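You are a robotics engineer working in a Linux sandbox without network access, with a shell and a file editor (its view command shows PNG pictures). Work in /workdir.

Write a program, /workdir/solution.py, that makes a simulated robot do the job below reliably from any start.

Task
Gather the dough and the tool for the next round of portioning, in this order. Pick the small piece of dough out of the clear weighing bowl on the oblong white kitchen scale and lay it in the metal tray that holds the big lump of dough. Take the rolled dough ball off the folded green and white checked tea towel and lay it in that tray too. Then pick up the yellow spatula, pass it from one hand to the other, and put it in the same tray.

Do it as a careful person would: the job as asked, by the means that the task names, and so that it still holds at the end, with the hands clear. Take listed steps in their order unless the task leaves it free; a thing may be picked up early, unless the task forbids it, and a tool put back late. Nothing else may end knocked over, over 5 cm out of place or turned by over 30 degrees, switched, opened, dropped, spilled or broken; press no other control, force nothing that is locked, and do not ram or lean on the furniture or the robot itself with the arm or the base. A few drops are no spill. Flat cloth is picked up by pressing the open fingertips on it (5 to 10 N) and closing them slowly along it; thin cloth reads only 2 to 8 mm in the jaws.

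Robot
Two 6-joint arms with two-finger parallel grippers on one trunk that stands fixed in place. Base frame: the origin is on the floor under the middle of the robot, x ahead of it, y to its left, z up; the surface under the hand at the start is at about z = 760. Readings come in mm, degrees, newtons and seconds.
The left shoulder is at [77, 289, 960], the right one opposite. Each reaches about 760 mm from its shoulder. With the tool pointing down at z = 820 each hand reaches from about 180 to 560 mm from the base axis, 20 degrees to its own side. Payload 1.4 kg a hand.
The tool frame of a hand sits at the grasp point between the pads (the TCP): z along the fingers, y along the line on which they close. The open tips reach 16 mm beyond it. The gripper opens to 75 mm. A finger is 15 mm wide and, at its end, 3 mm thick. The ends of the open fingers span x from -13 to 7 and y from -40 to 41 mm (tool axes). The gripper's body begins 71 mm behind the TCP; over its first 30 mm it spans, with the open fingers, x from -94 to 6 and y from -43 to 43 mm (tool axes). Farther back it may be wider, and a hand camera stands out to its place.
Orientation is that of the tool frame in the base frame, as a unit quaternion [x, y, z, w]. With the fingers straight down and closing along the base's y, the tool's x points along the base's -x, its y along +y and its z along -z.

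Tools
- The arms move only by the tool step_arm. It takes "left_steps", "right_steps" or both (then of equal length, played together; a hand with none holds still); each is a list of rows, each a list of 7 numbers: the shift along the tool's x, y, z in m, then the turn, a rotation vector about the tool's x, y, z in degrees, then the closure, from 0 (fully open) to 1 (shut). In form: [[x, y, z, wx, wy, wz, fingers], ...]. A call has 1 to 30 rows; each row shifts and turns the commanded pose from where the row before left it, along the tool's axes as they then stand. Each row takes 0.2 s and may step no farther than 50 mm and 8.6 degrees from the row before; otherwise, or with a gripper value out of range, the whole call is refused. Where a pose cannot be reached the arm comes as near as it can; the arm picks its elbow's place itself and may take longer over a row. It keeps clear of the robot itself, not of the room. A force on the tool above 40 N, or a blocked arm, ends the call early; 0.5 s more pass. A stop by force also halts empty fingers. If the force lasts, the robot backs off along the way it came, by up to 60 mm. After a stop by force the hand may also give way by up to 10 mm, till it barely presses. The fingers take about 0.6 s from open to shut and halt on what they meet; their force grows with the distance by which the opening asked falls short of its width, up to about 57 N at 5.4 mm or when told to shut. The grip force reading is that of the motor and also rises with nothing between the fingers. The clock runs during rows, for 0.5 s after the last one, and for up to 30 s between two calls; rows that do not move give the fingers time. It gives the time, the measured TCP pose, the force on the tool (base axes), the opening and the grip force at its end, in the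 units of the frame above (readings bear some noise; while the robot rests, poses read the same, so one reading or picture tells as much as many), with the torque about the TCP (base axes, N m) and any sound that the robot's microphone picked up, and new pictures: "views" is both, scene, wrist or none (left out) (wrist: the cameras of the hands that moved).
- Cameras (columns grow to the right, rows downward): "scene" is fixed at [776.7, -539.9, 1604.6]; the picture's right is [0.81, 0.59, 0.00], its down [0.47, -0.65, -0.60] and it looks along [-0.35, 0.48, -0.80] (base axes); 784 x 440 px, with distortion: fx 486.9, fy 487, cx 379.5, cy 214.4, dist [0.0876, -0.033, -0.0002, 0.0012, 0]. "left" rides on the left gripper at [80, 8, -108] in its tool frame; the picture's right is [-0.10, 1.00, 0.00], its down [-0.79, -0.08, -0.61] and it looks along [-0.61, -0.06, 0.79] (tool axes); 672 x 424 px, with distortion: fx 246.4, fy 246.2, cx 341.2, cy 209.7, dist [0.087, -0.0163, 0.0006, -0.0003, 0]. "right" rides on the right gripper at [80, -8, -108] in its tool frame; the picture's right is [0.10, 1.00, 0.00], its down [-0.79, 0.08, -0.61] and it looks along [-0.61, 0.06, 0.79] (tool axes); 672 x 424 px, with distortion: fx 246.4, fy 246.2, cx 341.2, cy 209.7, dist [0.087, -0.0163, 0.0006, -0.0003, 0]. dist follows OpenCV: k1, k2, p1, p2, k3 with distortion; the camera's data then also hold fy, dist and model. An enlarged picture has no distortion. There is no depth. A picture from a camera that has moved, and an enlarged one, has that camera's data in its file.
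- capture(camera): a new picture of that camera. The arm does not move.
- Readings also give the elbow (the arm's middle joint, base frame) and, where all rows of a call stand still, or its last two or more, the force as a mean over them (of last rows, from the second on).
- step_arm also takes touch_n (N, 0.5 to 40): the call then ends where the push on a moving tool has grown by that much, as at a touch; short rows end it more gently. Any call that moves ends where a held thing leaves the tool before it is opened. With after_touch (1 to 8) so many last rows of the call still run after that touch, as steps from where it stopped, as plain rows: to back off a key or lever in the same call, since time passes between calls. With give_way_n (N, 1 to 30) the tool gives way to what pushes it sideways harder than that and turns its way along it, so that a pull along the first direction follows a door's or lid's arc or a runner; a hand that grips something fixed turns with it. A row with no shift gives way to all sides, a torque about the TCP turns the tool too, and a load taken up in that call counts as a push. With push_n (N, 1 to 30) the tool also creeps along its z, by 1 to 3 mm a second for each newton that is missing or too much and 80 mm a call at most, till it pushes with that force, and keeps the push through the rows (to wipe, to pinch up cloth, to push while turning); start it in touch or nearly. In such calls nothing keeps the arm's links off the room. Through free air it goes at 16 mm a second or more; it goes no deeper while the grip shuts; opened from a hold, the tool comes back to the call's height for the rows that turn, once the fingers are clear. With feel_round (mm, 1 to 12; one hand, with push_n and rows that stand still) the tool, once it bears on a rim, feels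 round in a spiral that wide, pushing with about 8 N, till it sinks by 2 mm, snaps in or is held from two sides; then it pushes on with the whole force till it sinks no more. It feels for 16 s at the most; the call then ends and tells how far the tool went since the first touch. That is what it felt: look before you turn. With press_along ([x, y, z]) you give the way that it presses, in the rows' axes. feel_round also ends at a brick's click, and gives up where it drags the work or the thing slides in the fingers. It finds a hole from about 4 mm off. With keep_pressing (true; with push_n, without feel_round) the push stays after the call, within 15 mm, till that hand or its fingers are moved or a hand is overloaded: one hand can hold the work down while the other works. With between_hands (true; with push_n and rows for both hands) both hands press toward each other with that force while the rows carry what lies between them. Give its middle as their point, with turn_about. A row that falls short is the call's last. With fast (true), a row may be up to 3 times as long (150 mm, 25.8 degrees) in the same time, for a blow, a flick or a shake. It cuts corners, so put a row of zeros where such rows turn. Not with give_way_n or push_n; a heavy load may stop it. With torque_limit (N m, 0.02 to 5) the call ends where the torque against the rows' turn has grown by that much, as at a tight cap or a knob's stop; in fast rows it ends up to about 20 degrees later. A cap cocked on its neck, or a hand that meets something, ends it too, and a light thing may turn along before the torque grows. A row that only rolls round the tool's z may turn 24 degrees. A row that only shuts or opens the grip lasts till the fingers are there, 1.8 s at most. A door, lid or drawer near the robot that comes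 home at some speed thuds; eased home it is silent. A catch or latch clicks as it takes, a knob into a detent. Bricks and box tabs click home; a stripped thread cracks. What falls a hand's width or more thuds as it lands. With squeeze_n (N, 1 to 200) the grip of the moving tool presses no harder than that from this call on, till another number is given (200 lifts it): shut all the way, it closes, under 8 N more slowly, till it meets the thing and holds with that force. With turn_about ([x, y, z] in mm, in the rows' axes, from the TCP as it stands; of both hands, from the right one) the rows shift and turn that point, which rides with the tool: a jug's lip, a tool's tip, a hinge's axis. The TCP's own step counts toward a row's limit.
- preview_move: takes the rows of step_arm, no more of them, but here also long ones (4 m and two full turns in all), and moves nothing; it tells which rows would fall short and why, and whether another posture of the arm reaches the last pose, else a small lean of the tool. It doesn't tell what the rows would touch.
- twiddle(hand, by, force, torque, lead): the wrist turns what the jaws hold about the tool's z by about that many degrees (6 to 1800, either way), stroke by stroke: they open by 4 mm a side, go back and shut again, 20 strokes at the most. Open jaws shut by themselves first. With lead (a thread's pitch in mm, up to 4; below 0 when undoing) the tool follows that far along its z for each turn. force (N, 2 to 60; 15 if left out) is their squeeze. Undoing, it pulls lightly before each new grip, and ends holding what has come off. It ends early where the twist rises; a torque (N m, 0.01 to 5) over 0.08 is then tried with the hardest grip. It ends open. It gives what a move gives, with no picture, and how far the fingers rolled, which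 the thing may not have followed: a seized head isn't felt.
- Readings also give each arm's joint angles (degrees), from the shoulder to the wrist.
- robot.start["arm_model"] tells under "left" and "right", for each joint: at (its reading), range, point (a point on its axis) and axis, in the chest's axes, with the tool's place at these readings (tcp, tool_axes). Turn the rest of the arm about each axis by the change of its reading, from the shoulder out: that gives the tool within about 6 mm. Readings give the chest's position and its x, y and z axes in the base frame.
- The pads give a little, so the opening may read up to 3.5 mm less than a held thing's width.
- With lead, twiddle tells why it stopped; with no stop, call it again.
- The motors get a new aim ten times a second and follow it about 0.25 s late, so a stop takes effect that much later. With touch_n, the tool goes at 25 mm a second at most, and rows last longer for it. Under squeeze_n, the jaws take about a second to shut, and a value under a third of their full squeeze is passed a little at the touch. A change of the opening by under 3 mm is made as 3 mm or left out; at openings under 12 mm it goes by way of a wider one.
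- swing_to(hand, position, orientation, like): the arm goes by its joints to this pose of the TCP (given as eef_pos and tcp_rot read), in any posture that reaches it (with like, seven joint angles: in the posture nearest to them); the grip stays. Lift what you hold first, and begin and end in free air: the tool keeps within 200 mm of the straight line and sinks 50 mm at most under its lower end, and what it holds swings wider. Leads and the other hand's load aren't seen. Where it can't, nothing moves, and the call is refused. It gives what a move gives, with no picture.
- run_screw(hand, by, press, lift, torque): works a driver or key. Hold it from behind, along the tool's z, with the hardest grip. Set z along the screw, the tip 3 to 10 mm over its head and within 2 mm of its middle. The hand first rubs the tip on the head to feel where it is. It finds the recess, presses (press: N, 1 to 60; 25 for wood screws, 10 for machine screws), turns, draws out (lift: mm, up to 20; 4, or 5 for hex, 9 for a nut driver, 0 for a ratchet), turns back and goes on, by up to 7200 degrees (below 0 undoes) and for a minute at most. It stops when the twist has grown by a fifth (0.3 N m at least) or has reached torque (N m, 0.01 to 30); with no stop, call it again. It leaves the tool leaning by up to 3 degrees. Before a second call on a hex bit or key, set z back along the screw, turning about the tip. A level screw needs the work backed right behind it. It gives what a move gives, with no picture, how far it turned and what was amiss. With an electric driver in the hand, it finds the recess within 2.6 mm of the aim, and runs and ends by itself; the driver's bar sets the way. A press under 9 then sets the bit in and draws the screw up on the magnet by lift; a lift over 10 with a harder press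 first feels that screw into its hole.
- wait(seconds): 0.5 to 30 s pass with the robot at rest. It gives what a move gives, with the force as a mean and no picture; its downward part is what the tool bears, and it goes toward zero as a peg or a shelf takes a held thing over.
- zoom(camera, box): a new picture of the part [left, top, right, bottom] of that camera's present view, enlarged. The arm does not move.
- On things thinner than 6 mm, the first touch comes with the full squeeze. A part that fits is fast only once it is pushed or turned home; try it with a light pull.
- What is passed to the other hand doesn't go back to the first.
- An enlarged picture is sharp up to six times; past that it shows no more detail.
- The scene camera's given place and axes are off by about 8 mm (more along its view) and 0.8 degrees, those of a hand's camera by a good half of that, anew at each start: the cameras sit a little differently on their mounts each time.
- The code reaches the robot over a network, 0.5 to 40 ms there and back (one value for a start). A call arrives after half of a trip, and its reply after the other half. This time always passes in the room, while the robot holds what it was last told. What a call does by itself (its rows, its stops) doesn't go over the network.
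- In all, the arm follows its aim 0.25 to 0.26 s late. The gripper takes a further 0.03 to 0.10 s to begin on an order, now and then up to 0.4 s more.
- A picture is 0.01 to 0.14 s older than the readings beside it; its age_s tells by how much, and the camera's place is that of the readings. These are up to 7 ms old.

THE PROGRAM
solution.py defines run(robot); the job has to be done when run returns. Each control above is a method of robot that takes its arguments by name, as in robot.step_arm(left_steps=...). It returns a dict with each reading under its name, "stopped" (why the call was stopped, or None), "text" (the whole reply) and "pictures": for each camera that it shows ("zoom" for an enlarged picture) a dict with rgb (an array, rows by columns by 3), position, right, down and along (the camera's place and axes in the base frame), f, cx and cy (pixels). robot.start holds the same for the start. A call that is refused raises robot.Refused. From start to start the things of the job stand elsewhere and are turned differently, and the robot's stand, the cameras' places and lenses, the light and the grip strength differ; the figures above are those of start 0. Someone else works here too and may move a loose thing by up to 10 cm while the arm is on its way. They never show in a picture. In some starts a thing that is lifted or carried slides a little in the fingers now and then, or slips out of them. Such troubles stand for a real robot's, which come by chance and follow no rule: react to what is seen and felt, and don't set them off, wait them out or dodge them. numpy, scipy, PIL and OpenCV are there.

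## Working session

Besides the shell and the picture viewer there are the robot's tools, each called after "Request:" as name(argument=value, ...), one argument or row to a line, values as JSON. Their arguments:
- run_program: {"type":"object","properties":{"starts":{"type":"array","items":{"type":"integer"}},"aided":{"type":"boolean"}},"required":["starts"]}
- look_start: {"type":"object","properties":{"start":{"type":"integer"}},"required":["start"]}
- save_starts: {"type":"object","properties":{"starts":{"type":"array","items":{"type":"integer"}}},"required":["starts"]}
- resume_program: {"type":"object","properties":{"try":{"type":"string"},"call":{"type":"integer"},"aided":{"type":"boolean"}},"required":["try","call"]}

Start 0 reads:
time: 0.0
left_eef_pos: [316.8, 105.7, 979.5]
left_tcp_rot: [0.003, 1.0, 0.003, 0.003]
left_force: [0.5, 0.5, -1.0]
left_ft_torque: [0.01, -0.04, 0.01]
left_gripper_width: 74.9
left_grasp_force: 0.1
left_joint angles: [33.1, 18.9, 0.0, 82.5, 78.4, 90.4, 32.8]
left_elbow: [149.0, 242.0, 1210.1]
right_eef_pos: [297.2, -149.1, 1000.2]
right_tcp_rot: [-0.002, 1.0, 0.003, -0.002]
right_force: [-0.2, 0.6, 0.0]
right_ft_torque: [0.0, -0.02, -0.01]
right_gripper_width: 74.9
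right_grasp_force: 0.1
right_joint angles: [28.1, 10.5, 0.0, 88.6, 81.0, 89.7, 27.8]
right_elbow: [120.1, -268.2, 1220.1]
chest position: [-0.2, -0.3, 960.0]
chest axes: [[1.0, 0.0, 0.0], [0.0, 1.0, 0.0], [0.0, 0.0, 1.0]]
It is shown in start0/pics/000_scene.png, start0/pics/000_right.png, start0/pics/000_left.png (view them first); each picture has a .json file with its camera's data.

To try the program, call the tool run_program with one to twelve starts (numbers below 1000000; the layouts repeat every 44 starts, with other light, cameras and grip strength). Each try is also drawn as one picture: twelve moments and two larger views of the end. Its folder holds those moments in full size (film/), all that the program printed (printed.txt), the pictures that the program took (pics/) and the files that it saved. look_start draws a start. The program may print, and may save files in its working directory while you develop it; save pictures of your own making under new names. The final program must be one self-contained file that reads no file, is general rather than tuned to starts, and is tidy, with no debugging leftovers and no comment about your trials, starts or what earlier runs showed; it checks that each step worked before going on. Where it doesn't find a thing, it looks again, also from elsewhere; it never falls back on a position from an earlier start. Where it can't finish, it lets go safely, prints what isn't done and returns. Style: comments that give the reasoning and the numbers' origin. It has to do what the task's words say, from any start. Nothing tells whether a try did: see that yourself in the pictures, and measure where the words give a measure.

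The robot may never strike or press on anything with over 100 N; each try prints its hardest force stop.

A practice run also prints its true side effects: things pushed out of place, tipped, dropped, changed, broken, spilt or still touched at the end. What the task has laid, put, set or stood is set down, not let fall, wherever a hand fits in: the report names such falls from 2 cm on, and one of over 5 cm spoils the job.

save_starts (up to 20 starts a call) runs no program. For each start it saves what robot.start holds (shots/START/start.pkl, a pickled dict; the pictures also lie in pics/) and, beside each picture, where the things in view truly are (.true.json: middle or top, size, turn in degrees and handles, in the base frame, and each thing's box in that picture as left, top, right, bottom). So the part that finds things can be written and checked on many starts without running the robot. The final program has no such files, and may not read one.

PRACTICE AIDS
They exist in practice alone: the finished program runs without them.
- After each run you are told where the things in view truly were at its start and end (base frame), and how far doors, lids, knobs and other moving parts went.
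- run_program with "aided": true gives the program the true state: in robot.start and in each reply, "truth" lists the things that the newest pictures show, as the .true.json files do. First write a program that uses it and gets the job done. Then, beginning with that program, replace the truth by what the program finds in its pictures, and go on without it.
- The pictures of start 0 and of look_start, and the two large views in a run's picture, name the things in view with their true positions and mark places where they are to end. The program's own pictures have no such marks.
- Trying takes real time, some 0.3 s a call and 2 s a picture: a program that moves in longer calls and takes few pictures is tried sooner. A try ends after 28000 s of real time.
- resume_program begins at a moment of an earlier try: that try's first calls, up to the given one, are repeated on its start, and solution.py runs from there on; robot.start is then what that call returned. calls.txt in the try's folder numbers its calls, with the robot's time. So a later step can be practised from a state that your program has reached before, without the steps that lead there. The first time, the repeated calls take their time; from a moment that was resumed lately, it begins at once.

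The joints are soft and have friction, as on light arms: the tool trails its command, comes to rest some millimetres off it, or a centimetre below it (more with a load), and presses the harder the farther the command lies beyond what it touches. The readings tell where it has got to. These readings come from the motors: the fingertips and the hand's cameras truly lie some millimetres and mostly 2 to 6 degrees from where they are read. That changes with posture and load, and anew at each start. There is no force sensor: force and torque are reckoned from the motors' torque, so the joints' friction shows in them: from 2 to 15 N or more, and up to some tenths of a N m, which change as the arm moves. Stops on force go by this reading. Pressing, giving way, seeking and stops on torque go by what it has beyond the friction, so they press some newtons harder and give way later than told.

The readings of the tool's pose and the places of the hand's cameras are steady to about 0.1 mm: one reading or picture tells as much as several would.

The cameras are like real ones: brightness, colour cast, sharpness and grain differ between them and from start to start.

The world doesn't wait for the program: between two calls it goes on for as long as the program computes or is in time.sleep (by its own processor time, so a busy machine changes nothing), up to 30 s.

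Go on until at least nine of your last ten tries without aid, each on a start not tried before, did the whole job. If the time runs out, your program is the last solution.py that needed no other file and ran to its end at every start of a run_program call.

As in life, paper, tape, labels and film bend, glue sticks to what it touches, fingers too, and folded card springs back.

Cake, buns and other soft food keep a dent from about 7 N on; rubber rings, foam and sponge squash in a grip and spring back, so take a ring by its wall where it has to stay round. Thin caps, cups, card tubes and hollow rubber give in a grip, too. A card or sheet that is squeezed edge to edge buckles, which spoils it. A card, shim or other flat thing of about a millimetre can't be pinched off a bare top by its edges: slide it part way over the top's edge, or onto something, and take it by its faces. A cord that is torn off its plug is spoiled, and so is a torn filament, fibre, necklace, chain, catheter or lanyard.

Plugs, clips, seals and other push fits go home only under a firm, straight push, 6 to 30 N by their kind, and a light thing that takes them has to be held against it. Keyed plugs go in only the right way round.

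```bash
cd /workdir; ls -laR . | head -50; cat start0/pics/*.json; nproc; free -g; python3 -c "import cv2, scipy, numpy, sys; print(cv2.__version__, scipy.__version__, numpy.__version__, sys.version)"
```

```text
.:
total 16
drwxr-xr-x  4 agent agent 4096 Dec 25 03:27 .
drwxr-xr-x 22 root  root  4096 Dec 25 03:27 ..
drwxr-xr-x  2 agent agent 4096 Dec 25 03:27 pics
drwxr-xr-x  3 agent agent 4096 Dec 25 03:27 start0

./pics:
total 8
drwxr-xr-x 2 agent agent 4096 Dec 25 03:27 .
drwxr-xr-x 4 agent agent 4096 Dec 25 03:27 ..

./start0:
total 12
drwxr-xr-x 3 agent agent 4096 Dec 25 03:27 .
drwxr-xr-x 4 agent agent 4096 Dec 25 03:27 ..
drwxr-xr-x 2 agent agent 4096 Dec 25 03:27 pics

./start0/pics:
total 1392
drwxr-xr-x 2 agent agent   4096 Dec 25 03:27 .
drwxr-xr-x 3 agent agent   4096 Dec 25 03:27 ..
-rw-r--r-- 1 agent agent    275 Jan  1  1970 000_left.json
-rw-r--r-- 1 agent agent 407896 Jan  1  1970 000_left.png
-rw-r--r-- 1 agent agent    275 Jan  1  1970 000_right.json
-rw-r--r-- 1 agent agent 419072 Jan  1  1970 000_right.png
-rw-r--r-- 1 agent agent    272 Jan  1  1970 000_scene.json
-rw-r--r-- 1 agent agent 571337 Jan  1  1970 000_scene.png
{"position": [236.7, 112.9, 1086.6], "right": [0.1028, 0.9947, 0.0045], "down": [0.7837, -0.0838, 0.6155], "along": [0.6126, -0.0597, -0.7881], "f": 246.4, "cx": 341.2, "cy": 209.7, "fy": 246.2, "dist": [0.087, -0.0163, 0.0006, -0.0003, 0], "model": "radial", "age_s": 0.048}{"position": [217.7, -158.2, 1108.5], "right": [-0.1016, 0.9948, 0.0047], "down": [0.7897, 0.0778, 0.6086], "along": [0.6051, 0.0655, -0.7934], "f": 246.4, "cx": 341.2, "cy": 209.7, "fy": 246.2, "dist": [0.087, -0.0163, 0.0006, -0.0003, 0], "model": "radial", "age_s": 0.043}{"position": [776.7, -539.9, 1604.6], "right": [0.8084, 0.5886, 0.0], "down": [0.4712, -0.6471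, -0.5993], "along": [-0.3528, 0.4845, -0.8005], "f": 486.9, "cx": 379.5, "cy": 214.4, "fy": 487.0, "dist": [0.0876, -0.033, -0.0002, 0.0012, 0], "model": "radial", "age_s": 0.1}2
               total        used        free      shared  buff/cache   available
Mem:               3           0           3           0           0           3
Swap:              0           0           0
4.12.0 1.16.1 2.3.5 3.13.15 (main, Aug  5 2026, 12:25:43) [GCC 15.3.0]
```

View /workdir/start0/pics/000_scene.png

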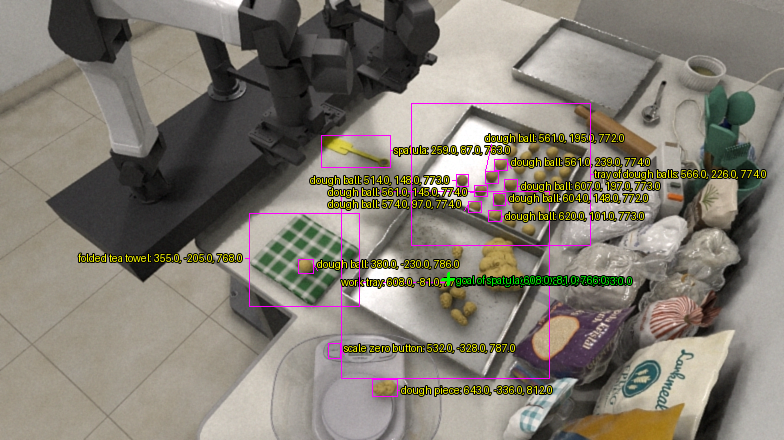

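View /workdir/start0/pics/000_right.png

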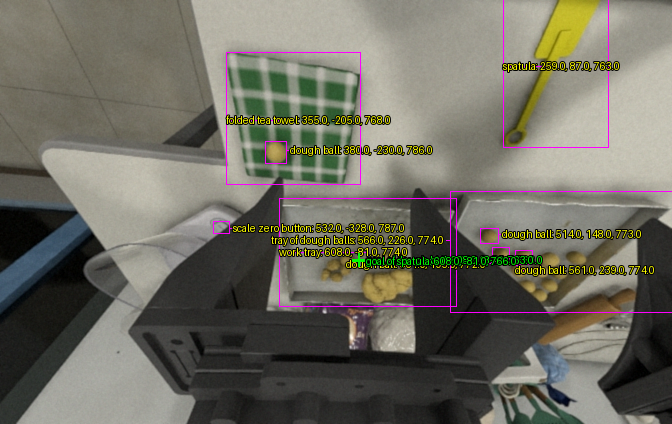

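View /workdir/start0/pics/000_left.png

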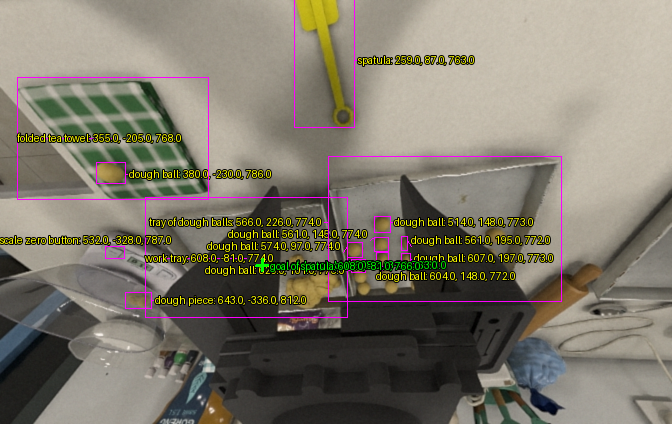

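Request:
save_starts(
  starts=[0,1,2,3,4,5,6,7,8,9,10,11,12,13,14,15,16,17,18,19],
)

```text
shots/0: start.pkl, pics/000_scene.true.json, pics/000_right.true.json, pics/000_left.true.json
shots/1: start.pkl, pics/000_scene.true.json, pics/000_right.true.json, pics/000_left.true.json
shots/2: start.pkl, pics/000_scene.true.json, pics/000_right.true.json, pics/000_left.true.json
shots/3: start.pkl, pics/000_scene.true.json, pics/000_right.true.json, pics/000_left.true.json
shots/4: start.pkl, pics/000_scene.true.json, pics/000_right.true.json, pics/000_left.true.json
shots/5: start.pkl, pics/000_scene.true.json, pics/000_right.true.json, pics/000_left.true.json
shots/6: start.pkl, pics/000_scene.true.json, pics/000_right.true.json, pics/000_left.true.json
shots/7: start.pkl, pics/000_scene.true.json, pics/000_right.true.json, pics/000_left.true.json
shots/8: start.pkl, pics/000_scene.true.json, pics/000_right.true.json, pics/000_left.true.json
shots/9: start.pkl, pics/000_scene.true.json, pics/000_right.true.json, pics/000_left.true.json
shots/10: start.pkl, pics/000_scene.true.json, pics/000_right.true.json, pics/000_left.true.json
shots/11: start.pkl, pics/000_scene.true.json, pics/000_right.true.json, pics/000_left.true.json
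shots/12: start.pkl, pics/000_scene.true.json, pics/000_right.true.json, pics/000_left.true.json
shots/13: start.pkl, pics/000_scene.true.json, pics/000_right.true.json, pics/000_left.true.json
shots/14: start.pkl, pics/000_scene.true.json, pics/000_right.true.json, pics/000_left.true.json
shots/15: start.pkl, pics/000_scene.true.json, pics/000_right.true.json, pics/000_left.true.json
shots/16: start.pkl, pics/000_scene.true.json, pics/000_right.true.json, pics/000_left.true.json
shots/17: start.pkl, pics/000_scene.true.json, pics/000_right.true.json, pics/000_left.true.json
shots/18: start.pkl, pics/000_scene.true.json, pics/000_right.true.json, pics/000_left.true.json
shots/19: start.pkl, pics/000_scene.true.json, pics/000_right.true.json, pics/000_left.true.json
```

```bash
cd /workdir; ls -R shots/0; cat shots/0/pics/000_scene.true.json; python3 -c "
import pickle
s=pickle.load(open('shots/0/start.pkl','rb'))
for k,v in s.items():
    if k=='pictures':
        for c,p in v.items():
            print(c,{a:(b.shape if a=='rgb' else b) for a,b in p.items()})
    else: print(k,repr(v))
"
```

```text
shots/0:
pics
start.pkl

shots/0/pics:
000_left.json
000_left.png
000_left.true.json
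000_right.json
000_right.png
000_right.true.json
000_scene.json
000_scene.png
000_scene.true.json
{"time_s": 0.0, "things": [{"name": "dough piece", "centre": [643.0, -336.0, 812.0], "corners": [[659.0, -336.0, 813.0], [649.0, -320.0, 809.0], [629.0, -343.0, 809.0], [633.0, -351.0, 814.0]], "top_z": 823.0, "box": [372, 379, 397, 396]}, {"name": "work tray", "top": [608.0, -81.0, 763.0], "size": [263.0, 262.0], "yaw": -86.0}, {"name": "dough ball", "centre": [380.0, -230.0, 786.0], "corners": [[394.0, -229.0, 788.0], [384.0, -217.0, 787.0], [366.0, -231.0, 789.0], [381.0, -242.0, 783.0]], "top_z": 800.0, "box": [298, 259, 313, 273]}, {"name": "spatula", "centre": [259.0, 87.0, 763.0], "size": [184.0, 41.0, 8.0], "yaw": -172.0, "tilt": 0, "foot_top_z": [759.0, 767.0], "box": [321, 135, 390, 167]}, {"name": "work tray", "centre": [608.0, -81.0, 774.0], "size": [292.0, 291.0, 28.0], "yaw": -86.0, "tilt": 0, "foot_top_z": [760.0, 788.0], "box": [341, 191, 549, 378]}, {"name": "folded tea towel", "centre": [355.0, -205.0, 768.0], "size": [158.0, 164.0, 17.0], "yaw": -90.0, "tilt": 0, "foot_top_z": [759.0, 777.0], "box": [249, 213, 359, 306]}, {"name": "dough ball", "centre": [514.0, 148.0, 773.0], "corners": [[524.0, 155.0, 774.0], [511.0, 160.0, 775.0], [503.0, 141.0, 774.0], [517.0, 135.0, 775.0]], "top_z": 786.0, "box": [456, 174, 468, 186]}, {"name": "dough ball", "centre": [561.0, 145.0, 774.0], "corners": [[574.0, 146.0, 775.0], [561.0, 157.0, 774.0], [549.0, 145.0, 774.0], [562.0, 133.0, 773.0]], "top_z": 786.0, "box": [474, 185, 487, 196]}, {"name": "dough ball", "centre": [574.0, 97.0, 774.0], "corners": [[586.0, 100.0, 774.0], [569.0, 109.0, 774.0], [561.0, 92.0, 775.0], [577.0, 84.0, 775.0]], "top_z": 787.0, "box": [468, 201, 481, 212]}, {"name": "dough ball", "centre":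 [561.0, 195.0, 772.0], "corners": [[574.0, 191.0, 774.0], [569.0, 206.0, 773.0], [548.0, 199.0, 775.0], [562.0, 182.0, 773.0]], "top_z": 786.0, "box": [485, 171, 498, 183]}, {"name": "dough ball", "centre": [561.0, 239.0, 774.0], "corners": [[574.0, 242.0, 775.0], [563.0, 253.0, 774.0], [547.0, 237.0, 775.0], [558.0, 227.0, 775.0]], "top_z": 786.0, "box": [494, 159, 507, 170]}, {"name": "tray of dough balls", "centre": [566.0, 226.0, 774.0], "size": [299.0, 295.0, 28.0], "yaw": -87.0, "tilt": 0, "foot_top_z": [760.0, 788.0], "box": [411, 103, 590, 245]}, {"name": "dough ball", "centre": [604.0, 148.0, 772.0], "corners": [[617.0, 144.0, 774.0], [612.0, 157.0, 773.0], [593.0, 152.0, 775.0], [605.0, 136.0, 773.0]], "top_z": 786.0, "box": [493, 193, 505, 205]}, {"name": "scale zero button", "centre": [532.0, -328.0, 787.0], "handles": [[532.0, -329.0, 789.0]], "moves": "slides", "axis": [0.0, 0.0, -1.0], "now": -0.0, "shut_open": [0.0, 2.0], "box": [328, 343, 340, 358]}, {"name": "dough ball", "centre": [620.0, 101.0, 773.0], "corners": [[631.0, 95.0, 774.0], [624.0, 112.0, 774.0], [607.0, 105.0, 774.0], [615.0, 87.0, 775.0]], "top_z": 787.0, "box": [488, 210, 501, 221]}, {"name": "dough ball", "centre": [607.0, 197.0, 773.0], "corners": [[619.0, 203.0, 775.0], [598.0, 205.0, 774.0], [595.0, 191.0, 775.0], [616.0, 188.0, 774.0]], "top_z": 786.0, "box": [504, 179, 517, 191]}]}stopped None
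text 'time: 0.0\nleft_eef_pos: [316.8, 105.7, 979.5]\nleft_tcp_rot: [0.003, 1.0, 0.003, 0.003]\nleft_force: [0.5, 0.5, -1.0]\nleft_ft_torque: [0.01, -0.04, 0.01]\nleft_gripper_width: 74.9\nleft_grasp_force: 0.1\nleft_joint angles: [33.1, 18.9, 0.0, 82.5, 78.4, 90.4, 32.8]\nleft_elbow: [149.0, 242.0, 1210.1]\nright_eef_pos: [297.2, -149.1, 1000.2]\nright_tcp_rot: [-0.002, 1.0, 0.003, -0.002]\nright_force: [-0.2, 0.6, 0.0]\nright_ft_torque: [0.0, -0.02, -0.01]\nright_gripper_width: 74.9\nright_grasp_force: 0.1\nright_joint angles: [28.1, 10.5, 0.0, 88.6, 81.0, 89.7, 27.8]\nright_elbow: [120.1, -268.2, 1220.1]\nchest position: [-0.2, -0.3, 960.0]\nchest axes: [[1.0, 0.0, 0.0], [0.0, 1.0, 0.0], [0.0, 0.0, 1.0]]'
time 0.0
left_eef_pos [316.8, 105.7, 979.5]
left_tcp_rot [0.003, 1.0, 0.003, 0.003]
left_force [0.5, 0.5, -1.0]
left_ft_torque [0.01, -0.04, 0.01]
left_gripper_width 74.9
left_grasp_force 0.1
left_joint angles [33.1, 18.9, 0.0, 82.5, 78.4, 90.4, 32.8]
left_elbow [149.0, 242.0, 1210.1]
right_eef_pos [297.2, -149.1, 1000.2]
right_tcp_rot [-0.002, 1.0, 0.003, -0.002]
right_force [-0.2, 0.6, 0.0]
right_ft_torque [0.0, -0.02, -0.01]
right_gripper_width 74.9
right_grasp_force 0.1
right_joint angles [28.1, 10.5, 0.0, 88.6, 81.0, 89.7, 27.8]
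right_elbow [120.1, -268.2, 1220.1]
chest position [-0.2, -0.3, 960.0]
chest axes [[1.0, 0.0, 0.0], [0.0, 1.0, 0.0], [0.0, 0.0, 1.0]]
scene {'position': array([ 776.7, -539.9, 1604.6]), 'right': array([0.8084, 0.5886, 0.    ]), 'down': array([ 0.4712, -0.6471, -0.5993]), 'along': array([-0.3528,  0.4845, -0.8005]), 'f': 486.9, 'cx': 379.5, 'cy': 214.4, 'fy': 487.0, 'dist': array([ 0.0876, -0.033 , -0.0002,  0.0012,  0.    ]), 'model': 'radial', 'age_s': 0.1, 'rgb': (440, 784, 3)}
right {'position': array([ 217.7, -158.2, 1108.5]), 'right': array([-0.1016,  0.9948,  0.0047]), 'down': array([0.7897, 0.0778, 0.6086]), 'along': array([ 0.6051,  0.0655, -0.7934]), 'f': 246.4, 'cx': 341.2, 'cy': 209.7, 'fy': 246.2, 'dist': array([ 0.087 , -0.0163,  0.0006, -0.0003,  0.    ]), 'model': 'radial', 'age_s': 0.043, 'rgb': (424, 672, 3)}
left {'position': array([ 236.7,  112.9, 1086.6]), 'right': array([0.1028, 0.9947, 0.0045]), 'down': array([ 0.7837, -0.0838,  0.6155]), 'along': array([ 0.6126, -0.0597, -0.7881]), 'f': 246.4, 'cx': 341.2, 'cy': 209.7, 'fy': 246.2, 'dist': array([ 0.087 , -0.0163,  0.0006, -0.0003,  0.    ]), 'model': 'radial', 'age_s': 0.048, 'rgb': (424, 672, 3)}
arm_model {'left': {'at': [33.07, 18.94, 0.0, 82.48, 78.43, 90.39, 32.77], 'range': [[-148.0, 173.0], [-88.0, 118.0], [0.0, 0.0], [2.0, 175.0], [-88.0, 88.0], [2.0, 178.0], [-118.0, 118.0]], 'point': [[60.0, 300.0, -40.9], [76.7, 289.1, 0.0], [76.7, 289.1, 0.0], [148.5, 242.3, 249.7], [359.7, 104.8, 260.0], [393.0, 83.1, 186.1], [360.1, 104.8, 150.7]], 'axis': [[0.0, 0.0, -1.0], [0.5457, 0.838, 0.0], [0.0, 0.0, 0.0], [0.5457, 0.838, 0.0], [0.5457, 0.838, 0.0], [0.838, -0.5457, 0.0026], [-0.0059, -0.0043, 1.0]], 'slides': [False, False, False, False, False, False, False], 'tcp': [316.9, 105.6, 19.5], 'tool_axes':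 [[-1.0, 0.0054, -0.0059], [0.0053, 1.0, 0.0044], [0.0059, 0.0043, -1.0]]}, 'right': {'at': [28.07, 10.5, 0.0, 88.56, 81.0, 89.67, 27.83], 'range': [[-148.0, 173.0], [-88.0, 118.0], [0.0, 0.0], [2.0, 175.0], [-88.0, 88.0], [2.0, 178.0], [-118.0, 118.0]], 'point': [[60.0, -300.0, -40.9], [77.6, -290.6, 0.0], [77.6, -290.6, 0.0], [120.1, -267.9, 259.6], [341.9, -149.6, 280.2], [376.7, -131.1, 206.2], [341.7, -149.5, 170.9]], 'axis': [[0.0, 0.0, 1.0], [-0.4705, 0.8824, 0.0], [0.0, 0.0, 0.0], [-0.4705, 0.8824, 0.0], [-0.4705, 0.8824, 0.0], [-0.8824, -0.4705, 0.0011], [-0.0037, 0.0045, -1.0]], 'slides': [False, False, False, False, False, False, False], 'tcp': [297.2, -149.1, 40.1], 'tool_axes': [[-1.0, -0.0041, 0.0037], [-0.0041, 1.0, 0.0045], [-0.0037, 0.0045, -1.0]]}}
```

Request:
save_starts(
  starts=[20,21,22,23,24,25,26,27,28,29,30,31,32,33,34,35,36,37,38,39],
)

```text
shots/20: start.pkl, pics/000_scene.true.json, pics/000_right.true.json, pics/000_left.true.json
shots/21: start.pkl, pics/000_scene.true.json, pics/000_right.true.json, pics/000_left.true.json
shots/22: start.pkl, pics/000_scene.true.json, pics/000_right.true.json, pics/000_left.true.json
shots/23: start.pkl, pics/000_scene.true.json, pics/000_right.true.json, pics/000_left.true.json
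shots/24: start.pkl, pics/000_scene.true.json, pics/000_right.true.json, pics/000_left.true.json
shots/25: start.pkl, pics/000_scene.true.json, pics/000_right.true.json, pics/000_left.true.json
shots/26: start.pkl, pics/000_scene.true.json, pics/000_right.true.json, pics/000_left.true.json
shots/27: start.pkl, pics/000_scene.true.json, pics/000_right.true.json, pics/000_left.true.json
shots/28: start.pkl, pics/000_scene.true.json, pics/000_right.true.json, pics/000_left.true.json
shots/29: start.pkl, pics/000_scene.true.json, pics/000_right.true.json, pics/000_left.true.json
shots/30: start.pkl, pics/000_scene.true.json, pics/000_right.true.json, pics/000_left.true.json
shots/31: start.pkl, pics/000_scene.true.json, pics/000_right.true.json, pics/000_left.true.json
shots/32: start.pkl, pics/000_scene.true.json, pics/000_right.true.json, pics/000_left.true.json
shots/33: start.pkl, pics/000_scene.true.json, pics/000_right.true.json, pics/000_left.true.json
shots/34: start.pkl, pics/000_scene.true.json, pics/000_right.true.json, pics/000_left.true.json
shots/35: start.pkl, pics/000_scene.true.json, pics/000_right.true.json, pics/000_left.true.json
shots/36: start.pkl, pics/000_scene.true.json, pics/000_right.true.json, pics/000_left.true.json
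shots/37: start.pkl, pics/000_scene.true.json, pics/000_right.true.json, pics/000_left.true.json
shots/38: start.pkl, pics/000_scene.true.json, pics/000_right.true.json, pics/000_left.true.json
shots/39: start.pkl, pics/000_scene.true.json, pics/000_right.true.json, pics/000_left.true.json
```

```bash
cd /workdir; mkdir -p dev; cat > dev/montage.py <<'E'
import pickle,sys,numpy as np,cv2
def load(i): return pickle.load(open(f'/workdir/shots/{i}/start.pkl','rb'))
if __name__=='__main__':
    cam=sys.argv[1]; ids=list(map(int,sys.argv[3:]))
    ims=[]
    for i in ids:
        im=load(i)['pictures'][cam]['rgb'][:,:,::-1].copy()
        cv2.putText(im,str(i),(5,25),0,0.8,(0,0,255),2)
        ims.append(im)
    while len(ims)%2: ims.append(ims[0]*0)
    cv2.imwrite(sys.argv[2],np.vstack([np.hstack(ims[i:i+2]) for i in range(0,len(ims),2)]))
E
python3 dev/montage.py scene dev/m1.png 0 1 2 3 4 5;python3 dev/montage.py scene dev/m2.png 6 7 8 9 10 11
```

```text
(no output)
```

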